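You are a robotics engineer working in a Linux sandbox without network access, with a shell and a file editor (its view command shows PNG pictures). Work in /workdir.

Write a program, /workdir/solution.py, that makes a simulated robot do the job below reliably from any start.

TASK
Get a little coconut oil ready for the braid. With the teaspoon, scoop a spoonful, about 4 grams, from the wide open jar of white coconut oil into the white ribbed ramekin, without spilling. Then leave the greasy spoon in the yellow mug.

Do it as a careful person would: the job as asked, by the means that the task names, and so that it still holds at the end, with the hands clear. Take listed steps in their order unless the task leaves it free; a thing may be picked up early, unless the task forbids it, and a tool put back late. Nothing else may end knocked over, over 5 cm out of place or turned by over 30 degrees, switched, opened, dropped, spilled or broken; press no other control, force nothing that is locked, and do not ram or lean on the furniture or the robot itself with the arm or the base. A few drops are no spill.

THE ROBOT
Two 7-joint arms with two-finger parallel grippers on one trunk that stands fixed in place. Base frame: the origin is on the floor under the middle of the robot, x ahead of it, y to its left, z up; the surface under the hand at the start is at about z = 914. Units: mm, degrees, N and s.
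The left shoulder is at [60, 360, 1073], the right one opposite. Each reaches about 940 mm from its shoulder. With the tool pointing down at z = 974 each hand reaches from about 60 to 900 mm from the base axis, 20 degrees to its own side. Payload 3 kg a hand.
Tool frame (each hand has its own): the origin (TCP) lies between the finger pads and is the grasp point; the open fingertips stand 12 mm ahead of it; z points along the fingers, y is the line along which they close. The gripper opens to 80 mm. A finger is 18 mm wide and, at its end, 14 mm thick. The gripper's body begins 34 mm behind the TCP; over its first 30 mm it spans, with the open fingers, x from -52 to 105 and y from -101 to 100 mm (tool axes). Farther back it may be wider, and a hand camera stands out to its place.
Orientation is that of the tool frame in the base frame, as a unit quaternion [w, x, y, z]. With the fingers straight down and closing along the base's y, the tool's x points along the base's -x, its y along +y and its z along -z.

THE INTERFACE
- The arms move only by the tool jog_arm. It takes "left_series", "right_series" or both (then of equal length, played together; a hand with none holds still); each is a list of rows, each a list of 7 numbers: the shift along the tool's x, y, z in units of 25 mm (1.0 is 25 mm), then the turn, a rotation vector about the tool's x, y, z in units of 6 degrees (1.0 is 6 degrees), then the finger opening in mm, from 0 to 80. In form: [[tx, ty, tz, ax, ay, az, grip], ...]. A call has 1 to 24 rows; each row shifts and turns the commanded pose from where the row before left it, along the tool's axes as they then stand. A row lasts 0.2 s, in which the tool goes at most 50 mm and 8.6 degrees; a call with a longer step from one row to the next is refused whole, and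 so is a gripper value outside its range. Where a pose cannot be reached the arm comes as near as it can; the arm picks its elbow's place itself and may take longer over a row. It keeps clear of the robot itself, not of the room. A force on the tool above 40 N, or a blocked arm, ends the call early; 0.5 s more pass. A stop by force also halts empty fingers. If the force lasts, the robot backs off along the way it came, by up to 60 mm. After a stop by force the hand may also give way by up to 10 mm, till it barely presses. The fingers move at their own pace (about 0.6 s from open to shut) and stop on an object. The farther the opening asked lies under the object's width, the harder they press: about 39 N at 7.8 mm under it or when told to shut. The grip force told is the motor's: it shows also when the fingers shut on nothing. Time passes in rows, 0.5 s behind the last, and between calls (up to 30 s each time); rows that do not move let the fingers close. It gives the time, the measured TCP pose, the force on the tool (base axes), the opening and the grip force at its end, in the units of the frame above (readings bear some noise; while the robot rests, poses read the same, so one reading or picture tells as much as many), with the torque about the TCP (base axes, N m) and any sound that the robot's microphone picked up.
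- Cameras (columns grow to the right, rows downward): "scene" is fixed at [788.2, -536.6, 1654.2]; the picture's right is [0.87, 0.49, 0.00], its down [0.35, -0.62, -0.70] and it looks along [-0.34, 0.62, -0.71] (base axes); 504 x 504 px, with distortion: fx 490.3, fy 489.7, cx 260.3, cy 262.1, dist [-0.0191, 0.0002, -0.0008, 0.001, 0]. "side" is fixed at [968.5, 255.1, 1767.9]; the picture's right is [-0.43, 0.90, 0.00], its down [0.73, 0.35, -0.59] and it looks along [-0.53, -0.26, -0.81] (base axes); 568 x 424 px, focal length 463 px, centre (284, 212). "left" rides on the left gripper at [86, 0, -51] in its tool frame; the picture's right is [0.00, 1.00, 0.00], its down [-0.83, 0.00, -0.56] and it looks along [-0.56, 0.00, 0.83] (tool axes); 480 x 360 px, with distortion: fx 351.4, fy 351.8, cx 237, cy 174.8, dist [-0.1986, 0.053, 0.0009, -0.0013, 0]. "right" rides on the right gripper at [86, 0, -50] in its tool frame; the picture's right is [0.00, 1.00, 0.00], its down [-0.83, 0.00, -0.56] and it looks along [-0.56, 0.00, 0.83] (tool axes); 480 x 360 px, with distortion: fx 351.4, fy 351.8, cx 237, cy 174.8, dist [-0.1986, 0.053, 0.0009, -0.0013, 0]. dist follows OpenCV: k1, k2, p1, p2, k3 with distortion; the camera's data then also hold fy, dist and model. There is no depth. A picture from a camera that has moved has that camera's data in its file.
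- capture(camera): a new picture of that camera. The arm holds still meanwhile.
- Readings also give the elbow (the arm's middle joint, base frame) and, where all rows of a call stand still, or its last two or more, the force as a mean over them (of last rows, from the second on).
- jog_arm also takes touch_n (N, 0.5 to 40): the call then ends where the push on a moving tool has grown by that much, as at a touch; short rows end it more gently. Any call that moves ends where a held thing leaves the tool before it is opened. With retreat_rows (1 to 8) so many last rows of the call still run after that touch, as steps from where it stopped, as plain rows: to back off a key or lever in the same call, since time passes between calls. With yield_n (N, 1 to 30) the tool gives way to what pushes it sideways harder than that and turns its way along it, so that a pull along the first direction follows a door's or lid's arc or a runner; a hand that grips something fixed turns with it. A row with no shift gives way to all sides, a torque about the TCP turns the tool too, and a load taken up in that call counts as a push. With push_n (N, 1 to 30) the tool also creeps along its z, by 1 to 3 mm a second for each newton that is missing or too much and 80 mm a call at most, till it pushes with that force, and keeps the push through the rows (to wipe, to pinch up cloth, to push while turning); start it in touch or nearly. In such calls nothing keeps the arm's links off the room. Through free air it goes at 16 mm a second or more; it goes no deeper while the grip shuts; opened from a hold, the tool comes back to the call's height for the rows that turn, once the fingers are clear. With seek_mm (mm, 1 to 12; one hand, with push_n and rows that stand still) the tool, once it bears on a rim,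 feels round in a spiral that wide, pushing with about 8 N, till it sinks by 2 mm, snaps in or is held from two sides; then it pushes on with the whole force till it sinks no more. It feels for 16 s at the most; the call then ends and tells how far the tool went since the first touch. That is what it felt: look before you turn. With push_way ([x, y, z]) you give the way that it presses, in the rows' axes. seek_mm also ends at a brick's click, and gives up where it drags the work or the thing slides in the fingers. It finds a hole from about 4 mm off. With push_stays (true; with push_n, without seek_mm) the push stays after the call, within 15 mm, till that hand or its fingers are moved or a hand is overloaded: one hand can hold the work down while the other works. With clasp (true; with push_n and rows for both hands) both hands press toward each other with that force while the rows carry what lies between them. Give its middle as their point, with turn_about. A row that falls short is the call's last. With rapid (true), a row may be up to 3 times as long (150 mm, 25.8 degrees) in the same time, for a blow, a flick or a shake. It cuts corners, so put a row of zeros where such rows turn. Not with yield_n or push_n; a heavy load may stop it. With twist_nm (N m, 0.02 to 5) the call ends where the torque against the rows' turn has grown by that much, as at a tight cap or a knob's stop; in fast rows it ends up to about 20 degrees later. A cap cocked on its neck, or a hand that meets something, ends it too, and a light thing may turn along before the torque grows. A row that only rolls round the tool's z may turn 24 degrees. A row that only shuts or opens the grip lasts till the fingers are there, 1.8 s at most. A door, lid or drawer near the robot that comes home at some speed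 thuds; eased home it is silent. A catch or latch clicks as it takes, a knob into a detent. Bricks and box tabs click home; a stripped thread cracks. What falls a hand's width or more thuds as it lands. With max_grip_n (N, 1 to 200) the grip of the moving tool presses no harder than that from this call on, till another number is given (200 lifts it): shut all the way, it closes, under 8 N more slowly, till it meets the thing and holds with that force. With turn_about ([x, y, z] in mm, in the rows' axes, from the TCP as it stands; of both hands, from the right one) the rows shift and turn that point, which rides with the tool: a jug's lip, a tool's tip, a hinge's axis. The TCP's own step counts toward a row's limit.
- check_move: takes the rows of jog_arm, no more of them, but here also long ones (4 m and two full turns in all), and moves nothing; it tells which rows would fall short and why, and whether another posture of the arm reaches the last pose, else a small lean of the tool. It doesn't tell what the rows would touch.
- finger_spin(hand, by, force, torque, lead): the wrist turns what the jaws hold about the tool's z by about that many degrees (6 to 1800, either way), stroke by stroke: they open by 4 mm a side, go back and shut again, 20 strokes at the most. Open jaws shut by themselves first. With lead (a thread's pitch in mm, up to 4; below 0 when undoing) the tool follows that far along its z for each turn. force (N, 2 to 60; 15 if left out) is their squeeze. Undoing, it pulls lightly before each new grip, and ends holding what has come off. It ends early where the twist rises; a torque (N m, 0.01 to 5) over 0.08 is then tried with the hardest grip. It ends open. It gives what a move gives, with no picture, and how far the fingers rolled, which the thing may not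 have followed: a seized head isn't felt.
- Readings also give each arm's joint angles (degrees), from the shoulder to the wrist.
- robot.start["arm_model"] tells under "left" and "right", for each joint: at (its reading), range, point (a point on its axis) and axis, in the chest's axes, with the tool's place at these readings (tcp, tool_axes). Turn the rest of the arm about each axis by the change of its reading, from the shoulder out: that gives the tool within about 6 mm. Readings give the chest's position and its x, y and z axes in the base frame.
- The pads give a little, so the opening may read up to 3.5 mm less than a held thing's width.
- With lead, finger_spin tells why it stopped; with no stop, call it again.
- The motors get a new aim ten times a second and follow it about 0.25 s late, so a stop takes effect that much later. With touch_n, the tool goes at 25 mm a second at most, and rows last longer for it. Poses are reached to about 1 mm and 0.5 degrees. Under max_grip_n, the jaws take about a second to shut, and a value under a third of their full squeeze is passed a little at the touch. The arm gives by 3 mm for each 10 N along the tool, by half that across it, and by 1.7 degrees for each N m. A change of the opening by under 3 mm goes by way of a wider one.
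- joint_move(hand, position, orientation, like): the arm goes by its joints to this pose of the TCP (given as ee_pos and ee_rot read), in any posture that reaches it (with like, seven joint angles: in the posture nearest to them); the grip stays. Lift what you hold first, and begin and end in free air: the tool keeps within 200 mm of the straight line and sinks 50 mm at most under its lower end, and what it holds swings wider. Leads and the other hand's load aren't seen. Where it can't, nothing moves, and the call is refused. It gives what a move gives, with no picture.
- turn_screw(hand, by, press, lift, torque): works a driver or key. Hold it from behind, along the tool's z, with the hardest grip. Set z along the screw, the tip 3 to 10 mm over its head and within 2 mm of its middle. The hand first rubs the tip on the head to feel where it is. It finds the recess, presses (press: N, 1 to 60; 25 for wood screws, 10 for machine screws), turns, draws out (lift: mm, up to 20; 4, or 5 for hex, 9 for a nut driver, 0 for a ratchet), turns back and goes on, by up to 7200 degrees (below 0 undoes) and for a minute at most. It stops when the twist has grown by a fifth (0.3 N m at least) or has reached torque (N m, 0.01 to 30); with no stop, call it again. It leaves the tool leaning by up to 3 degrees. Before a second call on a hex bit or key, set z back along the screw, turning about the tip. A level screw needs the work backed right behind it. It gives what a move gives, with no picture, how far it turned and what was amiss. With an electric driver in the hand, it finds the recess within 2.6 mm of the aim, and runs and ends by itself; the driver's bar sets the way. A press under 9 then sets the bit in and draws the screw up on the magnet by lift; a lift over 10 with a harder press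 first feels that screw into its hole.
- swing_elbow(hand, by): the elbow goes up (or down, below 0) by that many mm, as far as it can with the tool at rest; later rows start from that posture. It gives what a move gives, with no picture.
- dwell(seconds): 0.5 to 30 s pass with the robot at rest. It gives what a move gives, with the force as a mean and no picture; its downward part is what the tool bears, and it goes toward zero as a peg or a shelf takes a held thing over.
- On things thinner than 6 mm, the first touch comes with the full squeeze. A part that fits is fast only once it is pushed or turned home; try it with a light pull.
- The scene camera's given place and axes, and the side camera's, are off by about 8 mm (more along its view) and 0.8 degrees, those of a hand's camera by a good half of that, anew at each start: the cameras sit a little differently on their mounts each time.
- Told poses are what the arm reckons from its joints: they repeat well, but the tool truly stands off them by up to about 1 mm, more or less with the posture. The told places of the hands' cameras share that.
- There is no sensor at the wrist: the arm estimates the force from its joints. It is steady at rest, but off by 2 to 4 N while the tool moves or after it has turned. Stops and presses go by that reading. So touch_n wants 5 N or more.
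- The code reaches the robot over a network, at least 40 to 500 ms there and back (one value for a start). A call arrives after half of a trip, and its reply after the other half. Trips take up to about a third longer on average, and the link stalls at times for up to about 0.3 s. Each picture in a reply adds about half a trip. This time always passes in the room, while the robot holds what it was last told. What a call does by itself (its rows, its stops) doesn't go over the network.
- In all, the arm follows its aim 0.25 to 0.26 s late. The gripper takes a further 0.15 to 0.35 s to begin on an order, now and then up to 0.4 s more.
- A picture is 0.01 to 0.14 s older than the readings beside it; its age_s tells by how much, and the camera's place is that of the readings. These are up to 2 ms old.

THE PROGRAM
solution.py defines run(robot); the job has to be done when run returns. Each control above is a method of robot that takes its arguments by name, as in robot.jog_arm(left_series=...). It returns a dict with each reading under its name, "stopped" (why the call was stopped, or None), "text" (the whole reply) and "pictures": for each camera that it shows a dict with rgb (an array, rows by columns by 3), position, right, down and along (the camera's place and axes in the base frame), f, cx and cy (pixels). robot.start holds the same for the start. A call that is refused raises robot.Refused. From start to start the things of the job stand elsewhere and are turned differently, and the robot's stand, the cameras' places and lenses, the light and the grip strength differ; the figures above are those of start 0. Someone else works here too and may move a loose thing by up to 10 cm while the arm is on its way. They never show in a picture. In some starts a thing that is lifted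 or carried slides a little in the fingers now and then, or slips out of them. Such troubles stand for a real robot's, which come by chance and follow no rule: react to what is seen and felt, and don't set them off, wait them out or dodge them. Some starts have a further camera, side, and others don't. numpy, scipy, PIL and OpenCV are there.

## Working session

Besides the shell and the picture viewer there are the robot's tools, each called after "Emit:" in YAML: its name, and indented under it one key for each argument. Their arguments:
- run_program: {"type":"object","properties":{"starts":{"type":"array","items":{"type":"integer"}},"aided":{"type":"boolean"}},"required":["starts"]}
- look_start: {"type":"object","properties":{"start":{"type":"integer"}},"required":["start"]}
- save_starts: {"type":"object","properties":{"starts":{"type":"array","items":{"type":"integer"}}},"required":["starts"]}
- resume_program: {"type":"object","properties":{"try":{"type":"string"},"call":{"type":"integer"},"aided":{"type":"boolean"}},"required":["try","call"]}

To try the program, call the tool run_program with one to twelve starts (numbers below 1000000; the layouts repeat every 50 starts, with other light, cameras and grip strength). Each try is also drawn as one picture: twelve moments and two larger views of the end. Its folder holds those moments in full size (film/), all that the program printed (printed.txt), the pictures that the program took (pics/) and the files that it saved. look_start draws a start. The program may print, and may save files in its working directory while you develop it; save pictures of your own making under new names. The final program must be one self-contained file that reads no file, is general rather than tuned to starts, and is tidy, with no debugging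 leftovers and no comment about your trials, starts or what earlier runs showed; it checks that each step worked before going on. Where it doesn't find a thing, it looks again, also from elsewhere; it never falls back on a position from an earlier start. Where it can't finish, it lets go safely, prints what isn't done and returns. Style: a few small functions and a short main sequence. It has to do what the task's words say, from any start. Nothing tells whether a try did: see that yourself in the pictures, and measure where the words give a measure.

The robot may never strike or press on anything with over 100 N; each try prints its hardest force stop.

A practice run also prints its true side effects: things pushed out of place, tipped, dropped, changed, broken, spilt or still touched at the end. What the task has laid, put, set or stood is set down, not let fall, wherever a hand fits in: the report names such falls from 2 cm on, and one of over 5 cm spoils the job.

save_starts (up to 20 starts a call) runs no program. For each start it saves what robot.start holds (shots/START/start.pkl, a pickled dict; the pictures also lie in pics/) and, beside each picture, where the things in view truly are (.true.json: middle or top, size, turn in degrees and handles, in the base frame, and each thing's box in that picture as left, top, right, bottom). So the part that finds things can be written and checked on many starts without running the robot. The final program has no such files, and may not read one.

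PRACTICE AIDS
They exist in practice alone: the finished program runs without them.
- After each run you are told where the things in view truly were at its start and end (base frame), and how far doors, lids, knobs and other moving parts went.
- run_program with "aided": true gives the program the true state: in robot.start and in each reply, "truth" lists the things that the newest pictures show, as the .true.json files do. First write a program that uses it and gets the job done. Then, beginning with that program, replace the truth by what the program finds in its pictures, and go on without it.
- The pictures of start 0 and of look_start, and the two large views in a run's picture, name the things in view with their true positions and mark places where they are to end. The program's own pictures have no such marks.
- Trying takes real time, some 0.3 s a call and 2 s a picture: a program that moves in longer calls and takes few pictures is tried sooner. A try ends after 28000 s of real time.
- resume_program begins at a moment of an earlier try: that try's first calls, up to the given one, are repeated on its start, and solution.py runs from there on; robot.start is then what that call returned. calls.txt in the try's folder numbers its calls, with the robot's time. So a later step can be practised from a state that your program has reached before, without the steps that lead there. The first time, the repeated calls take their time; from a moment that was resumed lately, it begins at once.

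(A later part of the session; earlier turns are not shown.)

Emit:
run_program:
  starts: [886894,193984,936392,506425,918936,297137,169831,936860,308827,611140]

```text
start 886894: the program ran to its end; ended at 177 s after 80 calls; force stops 0; side effects: none; picture: runs/064_start886894/film.png
truly, at the start (base frame, mm): teaspoon middle [598.0, 105.0, 921.0], turned 45.0 degrees; coconut oil jar middle [467.0, 4.0, 954.0], turned 110.0 degrees; oil dish middle [648.0, -46.0, 937.0], turned -141.0 degrees; mug middle [494.0, -262.0, 961.0], turned -152.0 degrees; popcorn key middle [495.0, -398.0, 1092.0], slid to -0.0 (shut 0.0, open 2.0); drink key middle [495.0, -398.0, 1078.0], slid to -0.0 (shut 0.0, open 2.0); reheat key middle [495.0, -398.0, 1064.0], slid to -0.0 (shut 0.0, open 2.0); ten second key middle [495.0, -398.0, 1050.0], slid to -0.0 (shut 0.0, open 2.0); microwave door middle [700.0, -411.0, 1055.0], turned to -0.0 degrees (shut 0.0, open 100.0); microwave middle [659.0, -569.0, 1049.0], turned 180.0 degrees; door release button middle [473.0, -396.0, 956.0], slid to -0.0 (shut 0.0, open 5.0); oil brush middle [870.0, 165.0, 918.0], turned -177.0 degrees; coconut oil lid middle [810.0, 400.0, 920.0], turned 180.0 degrees; coconut oil lump middle [895.0, 275.0, 930.0]; melting dish middle [895.0, 275.0, 929.0], turned 180.0 degrees; oil bottle cap middle [950.0, 370.0, 1049.0], turned -100.0 degrees
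truly, at the end (base frame, mm): teaspoon middle [498.0, -256.0, 980.0], turned 8.0 degrees; coconut oil jar middle [467.0, 4.0, 954.0], turned 110.0 degrees; oil dish middle [648.0, -46.0, 937.0], turned -141.0 degrees; mug middle [494.0, -262.0, 961.0], turned -152.0 degrees; pizza key middle [453.0, -398.0, 1092.0], slid to -0.0 (shut 0.0, open 2.0); door release button middle [473.0, -396.0, 956.0], slid to -0.0 (shut 0.0, open 5.0); harbour picture middle [363.0, -787.0, 1355.0], turned 180.0 degrees; microwave middle [659.0, -569.0, 1049.0], turned 180.0 degrees; microwave door middle [700.0, -411.0, 1055.0], turned to -0.0 degrees (shut 0.0, open 100.0)
truly, parts that move: popcorn key slides from 0 (shut) to 2 (open) mm: -0 at the start, -0 to -0 on the way, -0 at the end; drink key slides from 0 (shut) to 2 (open) mm: -0 at the start, -0 to -0 on the way, -0 at the end; reheat key slides from 0 (shut) to 2 (open) mm: -0 at the start, -0 to -0 on the way, -0 at the end; ten second key slides from 0 (shut) to 2 (open) mm: -0 at the start, -0 to -0 on the way, -0 at the end; microwave door turns from 0 (shut) to 100 (open) degrees: -0 at the start, -0 to -0 on the way, -0 at the end; door release button slides from 0 (shut) to 5 (open) mm: -0 at the start, -0 to -0 on the way, -0 at the end; potato key slides from 0 (shut) to 2 (open) mm: -0 at the start, -0 to -0 on the way, -0 at the end; pizza key slides from 0 (shut) to 2 (open) mm: -0 at the start, -0 to -0 on the way, -0 at the end
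The spoon carries about 4.1 g of oil.
Done: a spoonful of oil in the ramekin.
Done: the spoon in the mug.

start 193984: the program ran to its end; ended at 188 s after 78 calls; force stops 0; side effects: none; picture: runs/064_start193984/film.png
truly, at the start (base frame, mm): teaspoon middle [593.0, 52.0, 921.0], turned 144.0 degrees; coconut oil jar middle [737.0, -49.0, 954.0], turned -37.0 degrees; oil dish middle [656.0, -187.0, 937.0], turned 32.0 degrees; mug middle [807.0, -281.0, 961.0], turned -51.0 degrees; pizza key middle [553.0, -398.0, 1092.0], slid to -0.0 (shut 0.0, open 2.0); potato key middle [574.0, -398.0, 1092.0], slid to -0.0 (shut 0.0, open 2.0); veg key middle [553.0, -398.0, 1078.0], slid to -0.0 (shut 0.0, open 2.0); popcorn key middle [595.0, -398.0, 1092.0], slid to -0.0 (shut 0.0, open 2.0); plate key middle [574.0, -398.0, 1078.0], slid to -0.0 (shut 0.0, open 2.0); melt key middle [553.0, -398.0, 1064.0], slid to -0.0 (shut 0.0, open 2.0); drink key middle [595.0, -398.0, 1078.0], slid to -0.0 (shut 0.0, open 2.0); soften key middle [574.0, -398.0, 1064.0], slid to -0.0 (shut 0.0, open 2.0); one minute key middle [553.0, -398.0, 1050.0], slid to -0.0 (shut 0.0, open 2.0); reheat key middle [595.0, -398.0, 1064.0], slid to -0.0 (shut 0.0, open 2.0); thirty second key middle [574.0, -398.0, 1050.0], slid to -0.0 (shut 0.0, open 2.0); ten second key middle [595.0, -398.0, 1050.0], slid to -0.0 (shut 0.0, open 2.0)
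truly, at the end (base frame, mm): teaspoon middle [806.0, -278.0, 981.0], turned 128.0 degrees; coconut oil jar middle [737.0, -49.0, 954.0], turned -37.0 degrees; oil dish middle [656.0, -187.0, 937.0], turned 32.0 degrees; mug middle [807.0, -281.0, 961.0], turned -51.0 degrees; pizza key middle [553.0, -398.0, 1092.0], slid to -0.0 (shut 0.0, open 2.0); veg key middle [553.0, -398.0, 1078.0], slid to -0.0 (shut 0.0, open 2.0); potato key middle [574.0, -398.0, 1092.0], slid to -0.0 (shut 0.0, open 2.0); melt key middle [553.0, -398.0, 1064.0], slid to -0.0 (shut 0.0, open 2.0); plate key middle [574.0, -398.0, 1078.0], slid to -0.0 (shut 0.0, open 2.0); one minute key middle [553.0, -398.0, 1050.0], slid to -0.0 (shut 0.0, open 2.0); popcorn key middle [595.0, -398.0, 1092.0], slid to -0.0 (shut 0.0, open 2.0); soften key middle [574.0, -398.0, 1064.0], slid to -0.0 (shut 0.0, open 2.0); drink key middle [595.0, -398.0, 1078.0], slid to -0.0 (shut 0.0, open 2.0); thirty second key middle [574.0, -398.0, 1050.0], slid to -0.0 (shut 0.0, open 2.0); reheat key middle [595.0, -398.0, 1064.0], slid to -0.0 (shut 0.0, open 2.0); ten second key middle [595.0, -398.0, 1050.0], slid to -0.0 (shut 0.0, open 2.0)
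truly, parts that move: pizza key slides from 0 (shut) to 2 (open) mm: -0 at the start, -0 to -0 on the way, -0 at the end; potato key slides from 0 (shut) to 2 (open) mm: -0 at the start, -0 to -0 on the way, -0 at the end; veg key slides from 0 (shut) to 2 (open) mm: -0 at the start, -0 to -0 on the way, -0 at the end; popcorn key slides from 0 (shut) to 2 (open) mm: -0 at the start, -0 to -0 on the way, -0 at the end; plate key slides from 0 (shut) to 2 (open) mm: -0 at the start, -0 to -0 on the way, -0 at the end; melt key slides from 0 (shut) to 2 (open) mm: -0 at the start, -0 to -0 on the way, -0 at the end; drink key slides from 0 (shut) to 2 (open) mm: -0 at the start, -0 to -0 on the way, -0 at the end; soften key slides from 0 (shut) to 2 (open) mm: -0 at the start, -0 to -0 on the way, -0 at the end
The spoon carries about 4.5 g of oil.
Done: a spoonful of oil in the ramekin.
Done: the spoon in the mug.

start 936392: the program ran to its end; ended at 223 s after 102 calls; force stops 0; side effects: none; picture: runs/064_start936392/film.png
truly, at the start (base frame, mm): teaspoon middle [642.0, 299.0, 921.0], turned -80.0 degrees; coconut oil jar middle [494.0, -3.0, 954.0], turned -70.0 degrees; oil dish middle [765.0, -122.0, 937.0], turned 119.0 degrees; mug middle [588.0, -222.0, 961.0], turned 146.0 degrees; reheat key middle [545.0, -398.0, 1064.0], slid to -0.0 (shut 0.0, open 2.0); ten second key middle [545.0, -398.0, 1050.0], slid to -0.0 (shut 0.0, open 2.0); microwave door middle [750.0, -411.0, 1055.0], turned to -0.0 degrees (shut 0.0, open 100.0); stop key middle [544.0, -398.0, 985.0], slid to -0.0 (shut 0.0, open 2.0); door release button middle [523.0, -396.0, 956.0], slid to -0.0 (shut 0.0, open 5.0); microwave middle [709.0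, -569.0, 1049.0], turned 180.0 degrees; glass turntable middle [748.0, -575.0, 959.0], turned to 0.0 degrees (shut 0.0, open 360.0)
truly, at the end (base frame, mm): teaspoon middle [587.0, -233.0, 982.0], turned -1.0 degrees; coconut oil jar middle [494.0, -3.0, 954.0], turned -70.0 degrees; oil dish middle [765.0, -122.0, 937.0], turned 119.0 degrees; mug middle [588.0, -222.0, 961.0], turned 146.0 degrees; pizza key middle [503.0, -398.0, 1092.0], slid to -0.0 (shut 0.0, open 2.0); veg key middle [503.0, -398.0, 1078.0], slid to -0.0 (shut 0.0, open 2.0); potato key middle [524.0, -398.0, 1092.0], slid to -0.0 (shut 0.0, open 2.0); melt key middle [502.0, -398.0, 1064.0], slid to -0.0 (shut 0.0, open 2.0); plate key middle [524.0, -398.0, 1078.0], slid to -0.0 (shut 0.0, open 2.0); popcorn key middle [545.0, -398.0, 1092.0], slid to -0.0 (shut 0.0, open 2.0); one minute key middle [502.0, -398.0, 1050.0], slid to -0.0 (shut 0.0, open 2.0); soften key middle [524.0, -398.0, 1064.0], slid to -0.0 (shut 0.0, open 2.0); drink key middle [545.0, -398.0, 1078.0], slid to -0.0 (shut 0.0, open 2.0); thirty second key middle [524.0, -398.0, 1050.0], slid to -0.0 (shut 0.0, open 2.0); reheat key middle [545.0, -398.0, 1064.0], slid to -0.0 (shut 0.0, open 2.0); ten second key middle [545.0, -398.0, 1050.0], slid to -0.0 (shut 0.0, open 2.0)
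truly, parts that move: reheat key slides from 0 (shut) to 2 (open) mm: -0 at the start, -0 to -0 on the way, -0 at the end; ten second key slides from 0 (shut) to 2 (open) mm: -0 at the start, -0 to -0 on the way, -0 at the end; microwave door turns from 0 (shut) to 100 (open) degrees: -0 at the start, -0 to -0 on the way, -0 at the end; stop key slides from 0 (shut) to 2 (open) mm: -0 at the start, -0 to -0 on the way, -0 at the end; door release button slides from 0 (shut) to 5 (open) mm: -0 at the start, -0 to -0 on the way, -0 at the end; glass turntable turns from 0 (shut) to 360 (open) degrees: 0 at the start, 0 to 0 on the way, 0 at the end; drink key slides from 0 (shut) to 2 (open) mm: -0 at the start, -0 to -0 on the way, -0 at the end; seven key slides from 0 (shut) to 2 (open) mm: -0 at the start, -0 to -0 on the way, -0 at the end
The spoon carries about 4.2 g of oil.
Done: a spoonful of oil in the ramekin.
Done: the spoon in the mug.

start 506425: the program ran to its end; ended at 393 s after 177 calls; force stops 0; side effects: none; picture: runs/064_start506425/film.png
truly, at the start (base frame, mm): teaspoon middle [527.0, 378.0, 921.0], turned 113.0 degrees; coconut oil jar middle [397.0, -188.0, 954.0], turned 89.0 degrees; oil dish middle [626.0, -106.0, 937.0], turned -133.0 degrees; mug middle [575.0, -259.0, 961.0], turned -110.0 degrees; pizza key middle [453.0, -448.0, 1092.0], slid to -0.0 (shut 0.0, open 2.0); potato key middle [474.0, -448.0, 1092.0], slid to -0.0 (shut 0.0, open 2.0); popcorn key middle [495.0, -448.0, 1092.0], slid to -0.0 (shut 0.0, open 2.0); veg key middle [453.0, -448.0, 1078.0], slid to -0.0 (shut 0.0, open 2.0); plate key middle [474.0, -448.0, 1078.0], slid to -0.0 (shut 0.0, open 2.0); drink key middle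 [495.0, -448.0, 1078.0], slid to -0.0 (shut 0.0, open 2.0); melt key middle [453.0, -448.0, 1064.0], slid to -0.0 (shut 0.0, open 2.0); soften key middle [474.0, -448.0, 1064.0], slid to -0.0 (shut 0.0, open 2.0); reheat key middle [495.0, -448.0, 1064.0], slid to -0.0 (shut 0.0, open 2.0); one minute key middle [453.0, -448.0, 1050.0], slid to -0.0 (shut 0.0, open 2.0); thirty second key middle [474.0, -448.0, 1050.0], slid to -0.0 (shut 0.0, open 2.0); ten second key middle [495.0, -448.0, 1050.0], slid to -0.0 (shut 0.0, open 2.0)
truly, at the end (base frame, mm): teaspoon middle [569.0, -240.0, 980.0], turned -21.0 degrees; coconut oil jar middle [397.0, -188.0, 954.0], turned 89.0 degrees; oil dish middle [626.0, -106.0, 937.0], turned -133.0 degrees; mug middle [575.0, -259.0, 961.0], turned -110.0 degrees; pizza key middle [453.0, -448.0, 1092.0], slid to -0.0 (shut 0.0, open 2.0); potato key middle [474.0, -448.0, 1092.0], slid to -0.0 (shut 0.0, open 2.0); veg key middle [453.0, -448.0, 1078.0], slid to -0.0 (shut 0.0, open 2.0); plate key middle [474.0, -448.0, 1078.0], slid to -0.0 (shut 0.0, open 2.0); popcorn key middle [495.0, -448.0, 1092.0], slid to -0.0 (shut 0.0, open 2.0); melt key middle [453.0, -448.0, 1064.0], slid to -0.0 (shut 0.0, open 2.0); drink key middle [495.0, -448.0, 1078.0], slid to -0.0 (shut 0.0, open 2.0); soften key middle [474.0, -448.0, 1064.0], slid to -0.0 (shut 0.0, open 2.0); one minute key middle [453.0, -448.0, 1050.0], slid to -0.0 (shut 0.0, open 2.0); reheat key middle [495.0, -448.0, 1064.0], slid to -0.0 (shut 0.0, open 2.0); thirty second key middle [474.0, -448.0, 1050.0], slid to -0.0 (shut 0.0, open 2.0); three key middle [452.0, -448.0, 1030.0], slid to -0.0 (shut 0.0, open 2.0)
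truly, parts that move: pizza key slides from 0 (shut) to 2 (open) mm: -0 at the start, -0 to -0 on the way, -0 at the end; potato key slides from 0 (shut) to 2 (open) mm: -0 at the start, -0 to -0 on the way, -0 at the end; popcorn key slides from 0 (shut) to 2 (open) mm: -0 at the start, -0 to -0 on the way, -0 at the end; veg key slides from 0 (shut) to 2 (open) mm: -0 at the start, -0 to -0 on the way, -0 at the end; plate key slides from 0 (shut) to 2 (open) mm: -0 at the start, -0 to -0 on the way, -0 at the end; drink key slides from 0 (shut) to 2 (open) mm: -0 at the start, -0 to -0 on the way, -0 at the end; melt key slides from 0 (shut) to 2 (open) mm: -0 at the start, -0 to -0 on the way, -0 at the end; soften key slides from 0 (shut) to 2 (open) mm: -0 at the start, -0 to -0 on the way, -0 at the end
The spoon carries about 4.4 g of oil.
Done: a spoonful of oil in the ramekin.
Done: the spoon in the mug.

start 918936: the program ran to its end; ended at 182 s after 77 calls; force stops 0; side effects: something was spilt; picture: runs/064_start918936/film.png
truly, at the start (base frame, mm): teaspoon middle [408.0, 152.0, 921.0], turned 168.0 degrees; coconut oil jar middle [598.0, 18.0, 954.0], turned 17.0 degrees; oil dish middle [490.0, -111.0, 937.0], turned -3.0 degrees; mug middle [654.0, -110.0, 961.0], turned 161.0 degrees; one key middle [495.0, -398.0, 1030.0], slid to -0.0 (shut 0.0, open 2.0); four key middle [494.0, -398.0, 1016.0], slid to -0.0 (shut 0.0, open 2.0); five key middle [473.0, -398.0, 1016.0], slid to -0.0 (shut 0.0, open 2.0); seven key middle [494.0, -398.0, 1000.0], slid to -0.0 (shut 0.0, open 2.0); eight key middle [473.0, -398.0, 1000.0], slid to -0.0 (shut 0.0, open 2.0); nine key middle [452.0, -398.0, 1000.0], slid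 to -0.0 (shut 0.0, open 2.0); stop key middle [494.0, -398.0, 985.0], slid to -0.0 (shut 0.0, open 2.0); zero key middle [473.0, -398.0, 985.0], slid to -0.0 (shut 0.0, open 2.0); microwave door middle [700.0, -411.0, 1055.0], turned to -0.0 degrees (shut 0.0, open 100.0); start key middle [452.0, -398.0, 985.0], slid to -0.0 (shut 0.0, open 2.0); door release button middle [473.0, -396.0, 956.0], slid to -0.0 (shut 0.0, open 5.0); oil bottle cap middle [950.0, 370.0, 1049.0], turned -100.0 degrees
truly, at the end (base frame, mm): teaspoon middle [673.0, -103.0, 981.0], turned -99.0 degrees; coconut oil jar middle [598.0, 18.0, 954.0], turned 17.0 degrees; oil dish middle [490.0, -111.0, 937.0], turned -3.0 degrees; mug middle [654.0, -110.0, 961.0], turned 161.0 degrees; door release button middle [473.0, -396.0, 956.0], slid to -0.0 (shut 0.0, open 5.0); microwave middle [659.0, -569.0, 1049.0], turned 180.0 degrees; microwave door middle [700.0, -411.0, 1055.0], turned to -0.0 degrees (shut 0.0, open 100.0)
truly, parts that move: one key slides from 0 (shut) to 2 (open) mm: -0 at the start, -0 to -0 on the way, -0 at the end; four key slides from 0 (shut) to 2 (open) mm: -0 at the start, -0 to -0 on the way, -0 at the end; five key slides from 0 (shut) to 2 (open) mm: -0 at the start, -0 to -0 on the way, -0 at the end; seven key slides from 0 (shut) to 2 (open) mm: -0 at the start, -0 to -0 on the way, -0 at the end; eight key slides from 0 (shut) to 2 (open) mm: -0 at the start, -0 to -0 on the way, -0 at the end; nine key slides from 0 (shut) to 2 (open) mm: -0 at the start, -0 to -0 on the way, -0 at the end; stop key slides from 0 (shut) to 2 (open) mm: -0 at the start, -0 to -0 on the way, -0 at the end; zero key slides from 0 (shut) to 2 (open) mm: -0 at the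 start, -0 to -0 on the way, -0 at the end
The spoon carries about 4.2 g of oil.
Done: a spoonful of oil in the ramekin.
Done: the spoon in the mug.

start 297137: the program ran to its end; ended at 192 s after 86 calls; force stops 0; side effects: none; picture: runs/064_start297137/film.png
truly, at the start (base frame, mm): teaspoon middle [513.0, 241.0, 921.0], turned 80.0 degrees; coconut oil jar middle [742.0, 58.0, 954.0], turned 167.0 degrees; oil dish middle [609.0, -71.0, 937.0], turned 107.0 degrees; mug middle [781.0, -234.0, 961.0], turned 100.0 degrees; pizza key middle [503.0, -348.0, 1092.0], slid to -0.0 (shut 0.0, open 2.0); potato key middle [524.0, -348.0, 1092.0], slid to -0.0 (shut 0.0, open 2.0); popcorn key middle [545.0, -348.0, 1092.0], slid to -0.0 (shut 0.0, open 2.0); veg key middle [503.0, -348.0, 1078.0], slid to -0.0 (shut 0.0, open 2.0); plate key middle [524.0, -348.0, 1078.0], slid to -0.0 (shut 0.0, open 2.0); drink key middle [545.0, -348.0, 1078.0], slid to -0.0 (shut 0.0, open 2.0); melt key middle [502.0, -348.0, 1064.0], slid to -0.0 (shut 0.0, open 2.0); soften key middle [524.0, -348.0, 1064.0], slid to -0.0 (shut 0.0, open 2.0); reheat key middle [545.0, -348.0, 1064.0], slid to -0.0 (shut 0.0, open 2.0); one minute key middle [502.0, -348.0, 1050.0], slid to -0.0 (shut 0.0, open 2.0); thirty second key middle [524.0, -348.0, 1050.0], slid to -0.0 (shut 0.0, open 2.0); ten second key middle [545.0, -348.0, 1050.0], slid to -0.0 (shut 0.0, open 2.0)
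truly, at the end (base frame, mm): teaspoon middle [793.0, -262.0, 981.0], turned 128.0 degrees; coconut oil jar middle [742.0, 58.0, 954.0], turned 167.0 degrees; oil dish middle [609.0, -71.0, 937.0], turned 107.0 degrees; mug middle [781.0, -234.0, 961.0], turned 100.0 degrees; pizza key middle [503.0, -348.0, 1092.0], slid to -0.0 (shut 0.0, open 2.0); veg key middle [503.0, -348.0, 1078.0], slid to -0.0 (shut 0.0, open 2.0); potato key middle [524.0, -348.0, 1092.0], slid to -0.0 (shut 0.0, open 2.0); popcorn key middle [545.0, -348.0, 1092.0], slid to -0.0 (shut 0.0, open 2.0); drink key middle [545.0, -348.0, 1078.0], slid to -0.0 (shut 0.0, open 2.0); harbour picture middle [413.0, -737.0, 1355.0], turned 180.0 degrees; start key middle [502.0, -348.0, 985.0], slid to -0.0 (shut 0.0, open 2.0); stop key middle [544.0, -348.0, 985.0], slid to -0.0 (shut 0.0, open 2.0); door release button middle [523.0, -346.0, 956.0], slid to -0.0 (shut 0.0, open 5.0); microwave middle [709.0, -519.0, 1049.0], turned 180.0 degrees
truly, parts that move: pizza key slides from 0 (shut) to 2 (open) mm: -0 at the start, -0 to -0 on the way, -0 at the end; potato key slides from 0 (shut) to 2 (open) mm: -0 at the start, -0 to -0 on the way, -0 at the end; popcorn key slides from 0 (shut) to 2 (open) mm: -0 at the start, -0 to -0 on the way, -0 at the end; veg key slides from 0 (shut) to 2 (open) mm: -0 at the start, -0 to -0 on the way, -0 at the end; plate key slides from 0 (shut) to 2 (open) mm: -0 at the start, -0 to -0 on the way, -0 at the end; drink key slides from 0 (shut) to 2 (open) mm: -0 at the start, -0 to -0 on the way, -0 at the end; melt key slides from 0 (shut) to 2 (open) mm: -0 at the start, -0 to -0 on the way, -0 at the end; soften key slides from 0 (shut) to 2 (open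) mm: -0 at the start, -0 to -0 on the way, -0 at the end
The spoon carries about 3.7 g of oil.
Done: a spoonful of oil in the ramekin.
Done: the spoon in the mug.

start 169831: the program ran to its end; ended at 229 s after 110 calls; force stops 0; side effects: none; picture: runs/064_start169831/film.png
truly, at the start (base frame, mm): teaspoon middle [651.0, 304.0, 921.0], turned 113.0 degrees; coconut oil jar middle [637.0, -116.0, 954.0], turned -164.0 degrees; oil dish middle [733.0, 13.0, 937.0], turned -57.0 degrees; mug middle [800.0, -184.0, 961.0], turned 8.0 degrees; popcorn key middle [545.0, -348.0, 1092.0], slid to -0.0 (shut 0.0, open 2.0); potato key middle [524.0, -348.0, 1092.0], slid to -0.0 (shut 0.0, open 2.0); pizza key middle [503.0, -348.0, 1092.0], slid to -0.0 (shut 0.0, open 2.0); drink key middle [545.0, -348.0, 1078.0], slid to -0.0 (shut 0.0, open 2.0); plate key middle [524.0, -348.0, 1078.0], slid to -0.0 (shut 0.0, open 2.0); veg key middle [503.0, -348.0, 1078.0], slid to -0.0 (shut 0.0, open 2.0); reheat key middle [545.0, -348.0, 1064.0], slid to -0.0 (shut 0.0, open 2.0); soften key middle [524.0, -348.0, 1064.0], slid to -0.0 (shut 0.0, open 2.0); melt key middle [502.0, -348.0, 1064.0], slid to -0.0 (shut 0.0, open 2.0); ten second key middle [545.0, -348.0, 1050.0], slid to -0.0 (shut 0.0, open 2.0); thirty second key middle [524.0, -348.0, 1050.0], slid to -0.0 (shut 0.0, open 2.0); one minute key middle [502.0, -348.0, 1050.0], slid to -0.0 (shut 0.0, open 2.0)
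truly, at the end (base frame, mm): teaspoon middle [793.0, -201.0, 983.0], turned 133.0 degrees; coconut oil jar middle [637.0, -116.0, 954.0], turned -164.0 degrees; oil dish middle [733.0, 13.0, 937.0], turned -57.0 degrees; mug middle [800.0, -184.0, 961.0], turned 8.0 degrees; pizza key middle [503.0, -348.0, 1092.0], slid to -0.0 (shut 0.0, open 2.0); veg key middle [503.0, -348.0, 1078.0], slid to -0.0 (shut 0.0, open 2.0); potato key middle [524.0, -348.0, 1092.0], slid to -0.0 (shut 0.0, open 2.0); melt key middle [502.0, -348.0, 1064.0], slid to -0.0 (shut 0.0, open 2.0); plate key middle [524.0, -348.0, 1078.0], slid to -0.0 (shut 0.0, open 2.0); popcorn key middle [545.0, -348.0, 1092.0], slid to -0.0 (shut 0.0, open 2.0); one minute key middle [502.0, -348.0, 1050.0], slid to -0.0 (shut 0.0, open 2.0); soften key middle [524.0, -348.0, 1064.0], slid to -0.0 (shut 0.0, open 2.0); drink key middle [545.0, -348.0, 1078.0], slid to -0.0 (shut 0.0, open 2.0); thirty second key middle [524.0, -348.0, 1050.0], slid to -0.0 (shut 0.0, open 2.0); reheat key middle [545.0, -348.0, 1064.0], slid to -0.0 (shut 0.0, open 2.0); ten second key middle [545.0, -348.0, 1050.0], slid to -0.0 (shut 0.0, open 2.0)
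truly, parts that move: popcorn key slides from 0 (shut) to 2 (open) mm: -0 at the start, -0 to -0 on the way, -0 at the end; potato key slides from 0 (shut) to 2 (open) mm: -0 at the start, -0 to -0 on the way, -0 at the end; pizza key slides from 0 (shut) to 2 (open) mm: -0 at the start, -0 to -0 on the way, -0 at the end; drink key slides from 0 (shut) to 2 (open) mm: -0 at the start, -0 to -0 on the way, -0 at the end; plate key slides from 0 (shut) to 2 (open) mm: -0 at the start, -0 to -0 on the way, -0 at the end; veg key slides from 0 (shut) to 2 (open) mm: -0 at the start, -0 to -0 on the way, -0 at the end; reheat key slides from 0 (shut) to 2 (open) mm: -0 at the start, -0 to -0 on the way, -0 at the end; soften key slides from 0 (shut) to 2 (open) mm: -0 at the start, -0 to -0 on the way, -0 at the end
The spoon carries about 4.1 g of oil.
Done: a spoonful of oil in the ramekin.
Done: the spoon in the mug.

start 936860: the program ran to its end; ended at 230 s after 104 calls; force stops 0; side effects: none; picture: runs/064_start936860/film.png
truly, at the start (base frame, mm): teaspoon middle [503.0, 282.0, 921.0], turned 169.0 degrees; coconut oil jar middle [581.0, -67.0, 954.0], turned -12.0 degrees; oil dish middle [745.0, -94.0, 937.0], turned 87.0 degrees; mug middle [561.0, -190.0, 961.0], turned 165.0 degrees; pizza key middle [503.0, -398.0, 1092.0], slid to -0.0 (shut 0.0, open 2.0); potato key middle [524.0, -398.0, 1092.0], slid to -0.0 (shut 0.0, open 2.0); popcorn key middle [545.0, -398.0, 1092.0], slid to -0.0 (shut 0.0, open 2.0); veg key middle [503.0, -398.0, 1078.0], slid to -0.0 (shut 0.0, open 2.0); plate key middle [524.0, -398.0, 1078.0], slid to -0.0 (shut 0.0, open 2.0); drink key middle [545.0, -398.0, 1078.0], slid to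 -0.0 (shut 0.0, open 2.0); melt key middle [502.0, -398.0, 1064.0], slid to -0.0 (shut 0.0, open 2.0); soften key middle [524.0, -398.0, 1064.0], slid to -0.0 (shut 0.0, open 2.0); reheat key middle [545.0, -398.0, 1064.0], slid to -0.0 (shut 0.0, open 2.0); one minute key middle [502.0, -398.0, 1050.0], slid to -0.0 (shut 0.0, open 2.0); thirty second key middle [524.0, -398.0, 1050.0], slid to -0.0 (shut 0.0, open 2.0); ten second key middle [545.0, -398.0, 1050.0], slid to -0.0 (shut 0.0, open 2.0)
truly, at the end (base frame, mm): teaspoon middle [565.0, -192.0, 980.0], turned -12.0 degrees; coconut oil jar middle [581.0, -67.0, 954.0], turned -12.0 degrees; oil dish middle [745.0, -94.0, 937.0], turned 87.0 degrees; mug middle [561.0, -190.0, 961.0], turned 165.0 degrees; pizza key middle [503.0, -398.0, 1092.0], slid to -0.0 (shut 0.0, open 2.0); veg key middle [503.0, -398.0, 1078.0], slid to -0.0 (shut 0.0, open 2.0); potato key middle [524.0, -398.0, 1092.0], slid to -0.0 (shut 0.0, open 2.0); melt key middle [502.0, -398.0, 1064.0], slid to -0.0 (shut 0.0, open 2.0); plate key middle [524.0, -398.0, 1078.0], slid to -0.0 (shut 0.0, open 2.0); popcorn key middle [545.0, -398.0, 1092.0], slid to -0.0 (shut 0.0, open 2.0); one minute key middle [502.0, -398.0, 1050.0], slid to -0.0 (shut 0.0, open 2.0); soften key middle [524.0, -398.0, 1064.0], slid to -0.0 (shut 0.0, open 2.0); drink key middle [545.0, -398.0, 1078.0], slid to -0.0 (shut 0.0, open 2.0); thirty second key middle [524.0, -398.0, 1050.0], slid to -0.0 (shut 0.0, open 2.0); reheat key middle [545.0, -398.0, 1064.0], slid to -0.0 (shut 0.0, open 2.0); ten second key middle [545.0, -398.0, 1050.0], slid to -0.0 (shut 0.0, open 2.0)
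truly, parts that move: pizza key slides from 0 (shut) to 2 (open) mm: -0 at the start, -0 to -0 on the way, -0 at the end; potato key slides from 0 (shut) to 2 (open) mm: -0 at the start, -0 to -0 on the way, -0 at the end; popcorn key slides from 0 (shut) to 2 (open) mm: -0 at the start, -0 to -0 on the way, -0 at the end; veg key slides from 0 (shut) to 2 (open) mm: -0 at the start, -0 to -0 on the way, -0 at the end; plate key slides from 0 (shut) to 2 (open) mm: -0 at the start, -0 to -0 on the way, -0 at the end; drink key slides from 0 (shut) to 2 (open) mm: -0 at the start, -0 to -0 on the way, -0 at the end; melt key slides from 0 (shut) to 2 (open) mm: -0 at the start, -0 to -0 on the way, -0 at the end; soften key slides from 0 (shut) to 2 (open) mm: -0 at the start, -0 to -0 on the way, -0 at the end
The spoon carries about 3.8 g of oil.
Done: a spoonful of oil in the ramekin.
Done: the spoon in the mug.

start 308827: the program ran to its end; ended at 242 s after 106 calls; force stops 0; side effects: none; picture: runs/064_start308827/film.png
truly, at the start (base frame, mm): teaspoon middle [486.0, 349.0, 921.0], turned 94.0 degrees; coconut oil jar middle [592.0, -162.0, 954.0], turned -6.0 degrees; oil dish middle [676.0, 55.0, 937.0], turned -31.0 degrees; mug middle [742.0, -104.0, 961.0], turned 47.0 degrees; pizza key middle [503.0, -348.0, 1092.0], slid to -0.0 (shut 0.0, open 2.0); potato key middle [524.0, -348.0, 1092.0], slid to -0.0 (shut 0.0, open 2.0); popcorn key middle [545.0, -348.0, 1092.0], slid to -0.0 (shut 0.0, open 2.0); veg key middle [503.0, -348.0, 1078.0], slid to -0.0 (shut 0.0, open 2.0); plate key middle [524.0, -348.0, 1078.0], slid to -0.0 (shut 0.0, open 2.0); drink key middle [545.0, -348.0, 1078.0], slid to -0.0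 (shut 0.0, open 2.0); melt key middle [503.0, -348.0, 1064.0], slid to -0.0 (shut 0.0, open 2.0); soften key middle [524.0, -348.0, 1064.0], slid to -0.0 (shut 0.0, open 2.0); reheat key middle [545.0, -348.0, 1064.0], slid to -0.0 (shut 0.0, open 2.0); one minute key middle [503.0, -348.0, 1050.0], slid to -0.0 (shut 0.0, open 2.0); thirty second key middle [524.0, -348.0, 1050.0], slid to -0.0 (shut 0.0, open 2.0); ten second key middle [545.0, -348.0, 1050.0], slid to -0.0 (shut 0.0, open 2.0)
truly, at the end (base frame, mm): teaspoon middle [741.0, -124.0, 980.0], turned 150.0 degrees; coconut oil jar middle [592.0, -162.0, 954.0], turned -6.0 degrees; oil dish middle [676.0, 55.0, 937.0], turned -31.0 degrees; mug middle [742.0, -104.0, 961.0], turned 47.0 degrees; pizza key middle [503.0, -348.0, 1092.0], slid to -0.0 (shut 0.0, open 2.0); veg key middle [503.0, -348.0, 1078.0], slid to -0.0 (shut 0.0, open 2.0); potato key middle [524.0, -348.0, 1092.0], slid to -0.0 (shut 0.0, open 2.0); melt key middle [503.0, -348.0, 1064.0], slid to -0.0 (shut 0.0, open 2.0); plate key middle [524.0, -348.0, 1078.0], slid to -0.0 (shut 0.0, open 2.0); popcorn key middle [545.0, -348.0, 1092.0], slid to -0.0 (shut 0.0, open 2.0); one minute key middle [503.0, -348.0, 1050.0], slid to -0.0 (shut 0.0, open 2.0); soften key middle [524.0, -348.0, 1064.0], slid to -0.0 (shut 0.0, open 2.0); drink key middle [545.0, -348.0, 1078.0], slid to -0.0 (shut 0.0, open 2.0); thirty second key middle [524.0, -348.0, 1050.0], slid to -0.0 (shut 0.0, open 2.0); reheat key middle [545.0, -348.0, 1064.0], slid to -0.0 (shut 0.0, open 2.0); ten second key middle [545.0, -348.0, 1050.0], slid to -0.0 (shut 0.0, open 2.0)
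truly, parts that move: pizza key slides from 0 (shut) to 2 (open) mm: -0 at the start, -0 to -0 on the way, -0 at the end; potato key slides from 0 (shut) to 2 (open) mm: -0 at the start, -0 to -0 on the way, -0 at the end; popcorn key slides from 0 (shut) to 2 (open) mm: -0 at the start, -0 to -0 on the way, -0 at the end; veg key slides from 0 (shut) to 2 (open) mm: -0 at the start, -0 to -0 on the way, -0 at the end; plate key slides from 0 (shut) to 2 (open) mm: -0 at the start, -0 to -0 on the way, -0 at the end; drink key slides from 0 (shut) to 2 (open) mm: -0 at the start, -0 to -0 on the way, -0 at the end; melt key slides from 0 (shut) to 2 (open) mm: -0 at the start, -0 to -0 on the way, -0 at the end; soften key slides from 0 (shut) to 2 (open) mm: -0 at the start, -0 to -0 on the way, -0 at the end
The spoon carries about 4.0 g of oil.
Done: a spoonful of oil in the ramekin.
Done: the spoon in the mug.

start 611140: the program ran to its end; ended at 248 s after 100 calls; force stops 0; side effects: none; picture: runs/064_start611140/film.png
truly, at the start (base frame, mm): teaspoon middle [658.0, 172.0, 921.0], turned 91.0 degrees; coconut oil jar middle [452.0, -110.0, 954.0], turned 86.0 degrees; oil dish middle [674.0, 2.0, 937.0], turned 96.0 degrees; mug middle [630.0, -158.0, 961.0], turned 61.0 degrees; potato key middle [524.0, -348.0, 1092.0], slid to -0.0 (shut 0.0, open 2.0); pizza key middle [503.0, -348.0, 1092.0], slid to -0.0 (shut 0.0, open 2.0); popcorn key middle [545.0, -348.0, 1092.0], slid to -0.0 (shut 0.0, open 2.0); plate key middle [524.0, -348.0, 1078.0], slid to -0.0 (shut 0.0, open 2.0); veg key middle [503.0, -348.0, 1078.0], slid to -0.0 (shut 0.0, open 2.0); drink key middle [545.0, -348.0, 1078.0], slid to -0.0 (shut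 0.0, open 2.0); soften key middle [524.0, -348.0, 1064.0], slid to -0.0 (shut 0.0, open 2.0); melt key middle [502.0, -348.0, 1064.0], slid to -0.0 (shut 0.0, open 2.0); reheat key middle [545.0, -348.0, 1064.0], slid to -0.0 (shut 0.0, open 2.0); thirty second key middle [524.0, -348.0, 1050.0], slid to -0.0 (shut 0.0, open 2.0); one minute key middle [502.0, -348.0, 1050.0], slid to -0.0 (shut 0.0, open 2.0); ten second key middle [545.0, -348.0, 1050.0], slid to -0.0 (shut 0.0, open 2.0)
truly, at the end (base frame, mm): teaspoon middle [609.0, -174.0, 980.0], turned 0.0 degrees; coconut oil jar middle [452.0, -110.0, 954.0], turned 86.0 degrees; oil dish middle [674.0, 2.0, 937.0], turned 96.0 degrees; mug middle [630.0, -158.0, 961.0], turned 61.0 degrees; pizza key middle [503.0, -348.0, 1092.0], slid to -0.0 (shut 0.0, open 2.0); veg key middle [503.0, -348.0, 1078.0], slid to -0.0 (shut 0.0, open 2.0); potato key middle [524.0, -348.0, 1092.0], slid to -0.0 (shut 0.0, open 2.0); melt key middle [502.0, -348.0, 1064.0], slid to -0.0 (shut 0.0, open 2.0); plate key middle [524.0, -348.0, 1078.0], slid to -0.0 (shut 0.0, open 2.0); popcorn key middle [545.0, -348.0, 1092.0], slid to -0.0 (shut 0.0, open 2.0); one minute key middle [502.0, -348.0, 1050.0], slid to -0.0 (shut 0.0, open 2.0); soften key middle [524.0, -348.0, 1064.0], slid to -0.0 (shut 0.0, open 2.0); drink key middle [545.0, -348.0, 1078.0], slid to -0.0 (shut 0.0, open 2.0); thirty second key middle [524.0, -348.0, 1050.0], slid to -0.0 (shut 0.0, open 2.0); reheat key middle [545.0, -348.0, 1064.0], slid to -0.0 (shut 0.0, open 2.0); ten second key middle [545.0, -348.0, 1050.0], slid to -0.0 (shut 0.0, open 2.0)
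truly, parts that move: potato key slides from 0 (shut) to 2 (open) mm: -0 at the start, -0 to -0 on the way, -0 at the end; pizza key slides from 0 (shut) to 2 (open) mm: -0 at the start, -0 to -0 on the way, -0 at the end; popcorn key slides from 0 (shut) to 2 (open) mm: -0 at the start, -0 to -0 on the way, -0 at the end; plate key slides from 0 (shut) to 2 (open) mm: -0 at the start, -0 to -0 on the way, -0 at the end; veg key slides from 0 (shut) to 2 (open) mm: -0 at the start, -0 to -0 on the way, -0 at the end; drink key slides from 0 (shut) to 2 (open) mm: -0 at the start, -0 to -0 on the way, -0 at the end; soften key slides from 0 (shut) to 2 (open) mm: -0 at the start, -0 to -0 on the way, -0 at the end; melt key slides from 0 (shut) to 2 (open) mm: -0 at the start, -0 to -0 on the way, -0 at the end
The spoon carries about 4.4 g of oil.
Done: a spoonful of oil in the ramekin.
Done: the spoon in the mug.
```

View /workdir/runs/064_start918936/film.png

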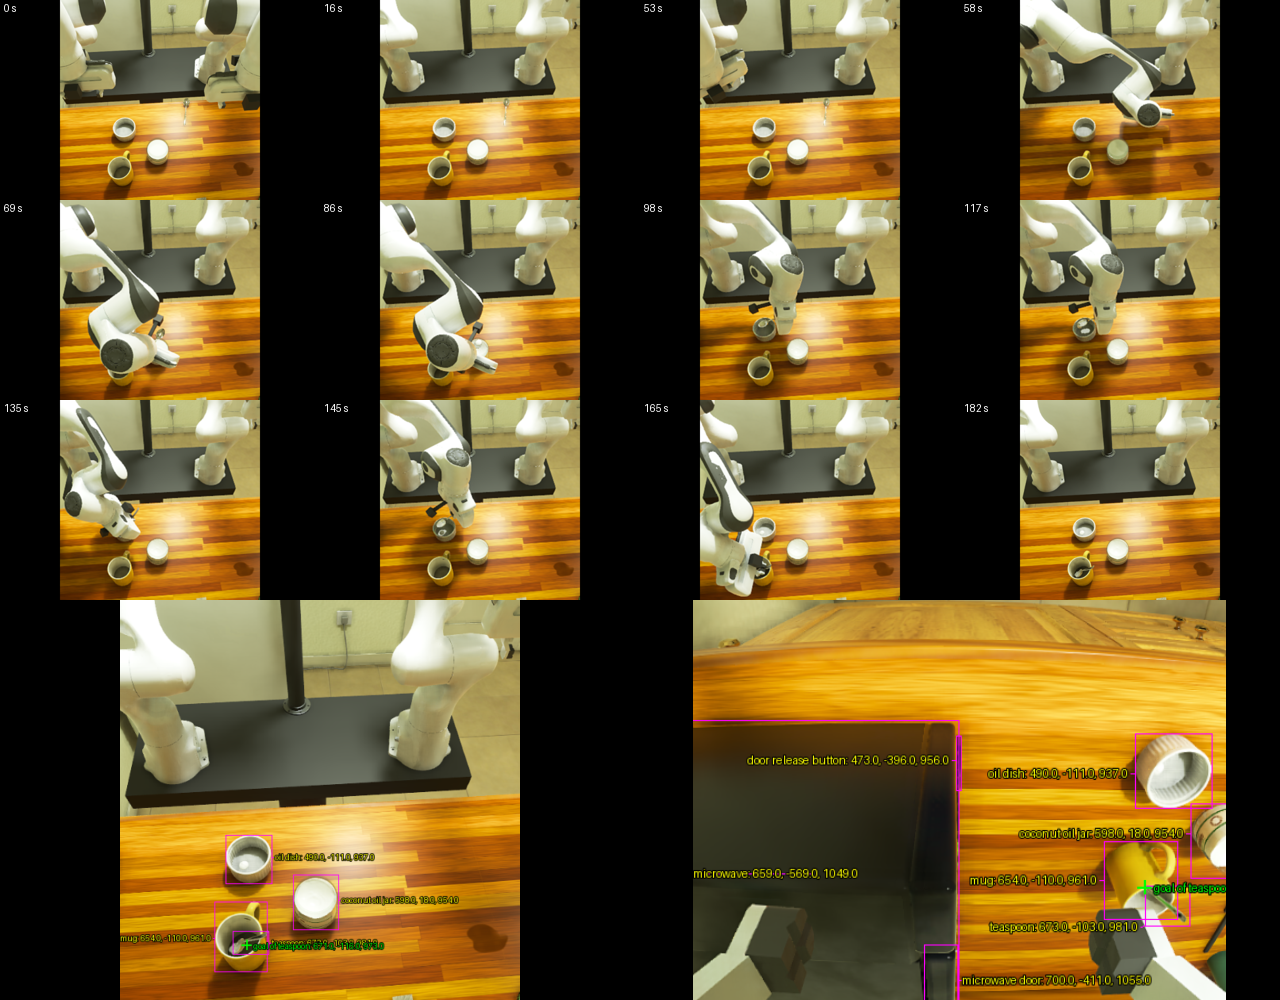

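```bash
cd /workdir && cut -c1-170 runs/064_start918936/calls.txt; ls runs/064_start918936 runs/064_start918936/pics runs/064_start918936/film; ls src dev; wc -l src/*.py
```

```text
1 3.1 s jog_arm
2 3.2 s check_move
3 5.0 s jog_arm
4 5.1 s capture
5 5.3 s check_move
6 6.7 s jog_arm
7 6.8 s capture
8 7.0 s check_move
9 8.9 s jog_arm
10 9.1 s capture
11 15.7 s jog_arm
12 15.8 s check_move
13 18.7 s jog_arm
14 18.8 s capture
15 19.0 s check_move
16 20.4 s jog_arm
17 20.6 s capture
18 20.8 s check_move
19 22.6 s jog_arm
20 22.7 s capture
21 52.9 s check_move
22 56.6 s jog_arm
23 56.7 s capture
24 58.4 s jog_arm
25 58.5 s capture
26 60.4 s jog_arm
27 61.4 s swing_elbow
28 62.6 s jog_arm
29 63.5 s swing_elbow
30 64.3 s jog_arm
31 64.5 s check_move
32 69.4 s jog_arm
33 69.5 s capture
34 70.0 s capture
35 71.9 s check_move
36 73.9 s jog_arm
37 77.9 s jog_arm
38 81.7 s jog_arm
39 86.3 s dwell
40 86.4 s capture
41 87.8 s check_move
42 90.8 s jog_arm
43 90.9 s capture
44 91.4 s capture
45 93.9 s check_move
46 98.0 s jog_arm
47 103.0 s jog_arm
48 107.8 s jog_arm
49 112.6 s jog_arm
50 117.5 s jog_arm
51 117.6 s capture
52 119.1 s check_move
53 120.5 s jog_arm
54 120.7 s capture
55 121.2 s capture
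56 124.1 s check_move
57 125.5 s jog_arm
58 130.6 s jog_arm
59 135.4 s jog_arm
60 140.2 s jog_arm
61 145.0 s jog_arm
62 145.1 s capture
63 152.0 s check_move
64 155.8 s jog_arm
65 156.0 s capture
66 156.4 s capture
67 158.4 s check_move
68 161.4 s jog_arm
69 164.0 s jog_arm
70 165.3 s swing_elbow
71 166.8 s jog_arm
72 167.7 s swing_elbow
73 169.5 s jog_arm
74 169.7 s check_move
75 172.3 s jog_arm
76 172.4 s capture
77 182.3 s jog_arm
runs/064_start918936:
calls.txt
film
film.png
pics
printed.txt
solution.py

runs/064_start918936/film:
00_0s.png
01_16s.png
02_53s.png
03_58s.png
04_69s.png
05_86s.png
06_98s.png
07_117s.png
08_135s.png
09_145s.png
10_165s.png
11_182s.png

runs/064_start918936/pics:
000_left.json
000_left.png
000_right.json
000_right.png
000_scene.json
000_scene.png
000_side.json
000_side.png
004_left.json
004_left.png
008_left.json
008_left.png
011_left.json
011_left.png
016_right.json
016_right.png
019_right.json
019_right.png
023_right.json
023_right.png
027_right.json
027_right.png
030_right.json
030_right.png
040_right.json
040_right.png
041_right.json
041_right.png
049_right.json
049_right.png
052_right.json
052_right.png
053_right.json
053_right.png
064_right.json
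064_right.png
067_right.json
067_right.png
068_right.json
068_right.png
078_right.json
078_right.png
082_right.json
082_right.png
083_right.json
083_right.png
094_right.json
094_right.png
dev:
build.sh
cam.py
crop.py
dbg0.py
dbg1.py
dm.py
dn.py
dry.py
dw.py
dz.py
e1.py
e10.py
e11.py
e12.py
e13.py
e14.py
e15.py
e2.py
e3.py
e4.py
e5.py
e6.py
e7.py
e8.py
e9.py
ed.py
ends.py
ez.py
flip.py
last.sh
layouts.py
lg.sh
lib0.py
ll.sh
mklump.py
mock.py
montage.py
mp.py
off.py
peek.py
peek0.py
pk.py
pk2.py
pm.py
pu.py
r1.py
r2.py
r3.py
r4.py
r5.py
r6.py
r7.py
replay.py
resume.py
sh.sh
t1.py
t10.py
t11.py
t12.py
t13.py
t14.py
t15.py
t16.py
t17.py
t18.py
t19.py
t2.py
t20.py
t21.py
t22.py
t23.py
t24.py
t25.py
t26.py
t27.py
t28.py
t29.py
t3.py
t30.py
t31.py
t32.py
t33.py
t34.py
t35.py
t36.py
t37.py
t38.py
t39.py
t4.py
t40.py
t41.py
t42.py
t43.py
t5.py
t50.py
t51.py
t52.py
t53.py
t54.py
t55.py
t56.py
t57.py
t58.py
t59.py
t6.py
t60.py
t61.py
t62.py
t63.py
t64.py
t65.py
t66.py
t67.py
t68.py
t69.py
t7.py
t70.py
t71.py
t72.py
t73.py
t74.py
t75.py
t76.py
t8.py
t9.py
x1.py
x2.py
x3.py

src:
a_head.py
b_geom.py
c_arm.py
d_see.py
e_job.py
f_main.py
   55 src/a_head.py
   94 src/b_geom.py
  224 src/c_arm.py
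  269 src/d_see.py
  297 src/e_job.py
   96 src/f_main.py
 1035 total
```

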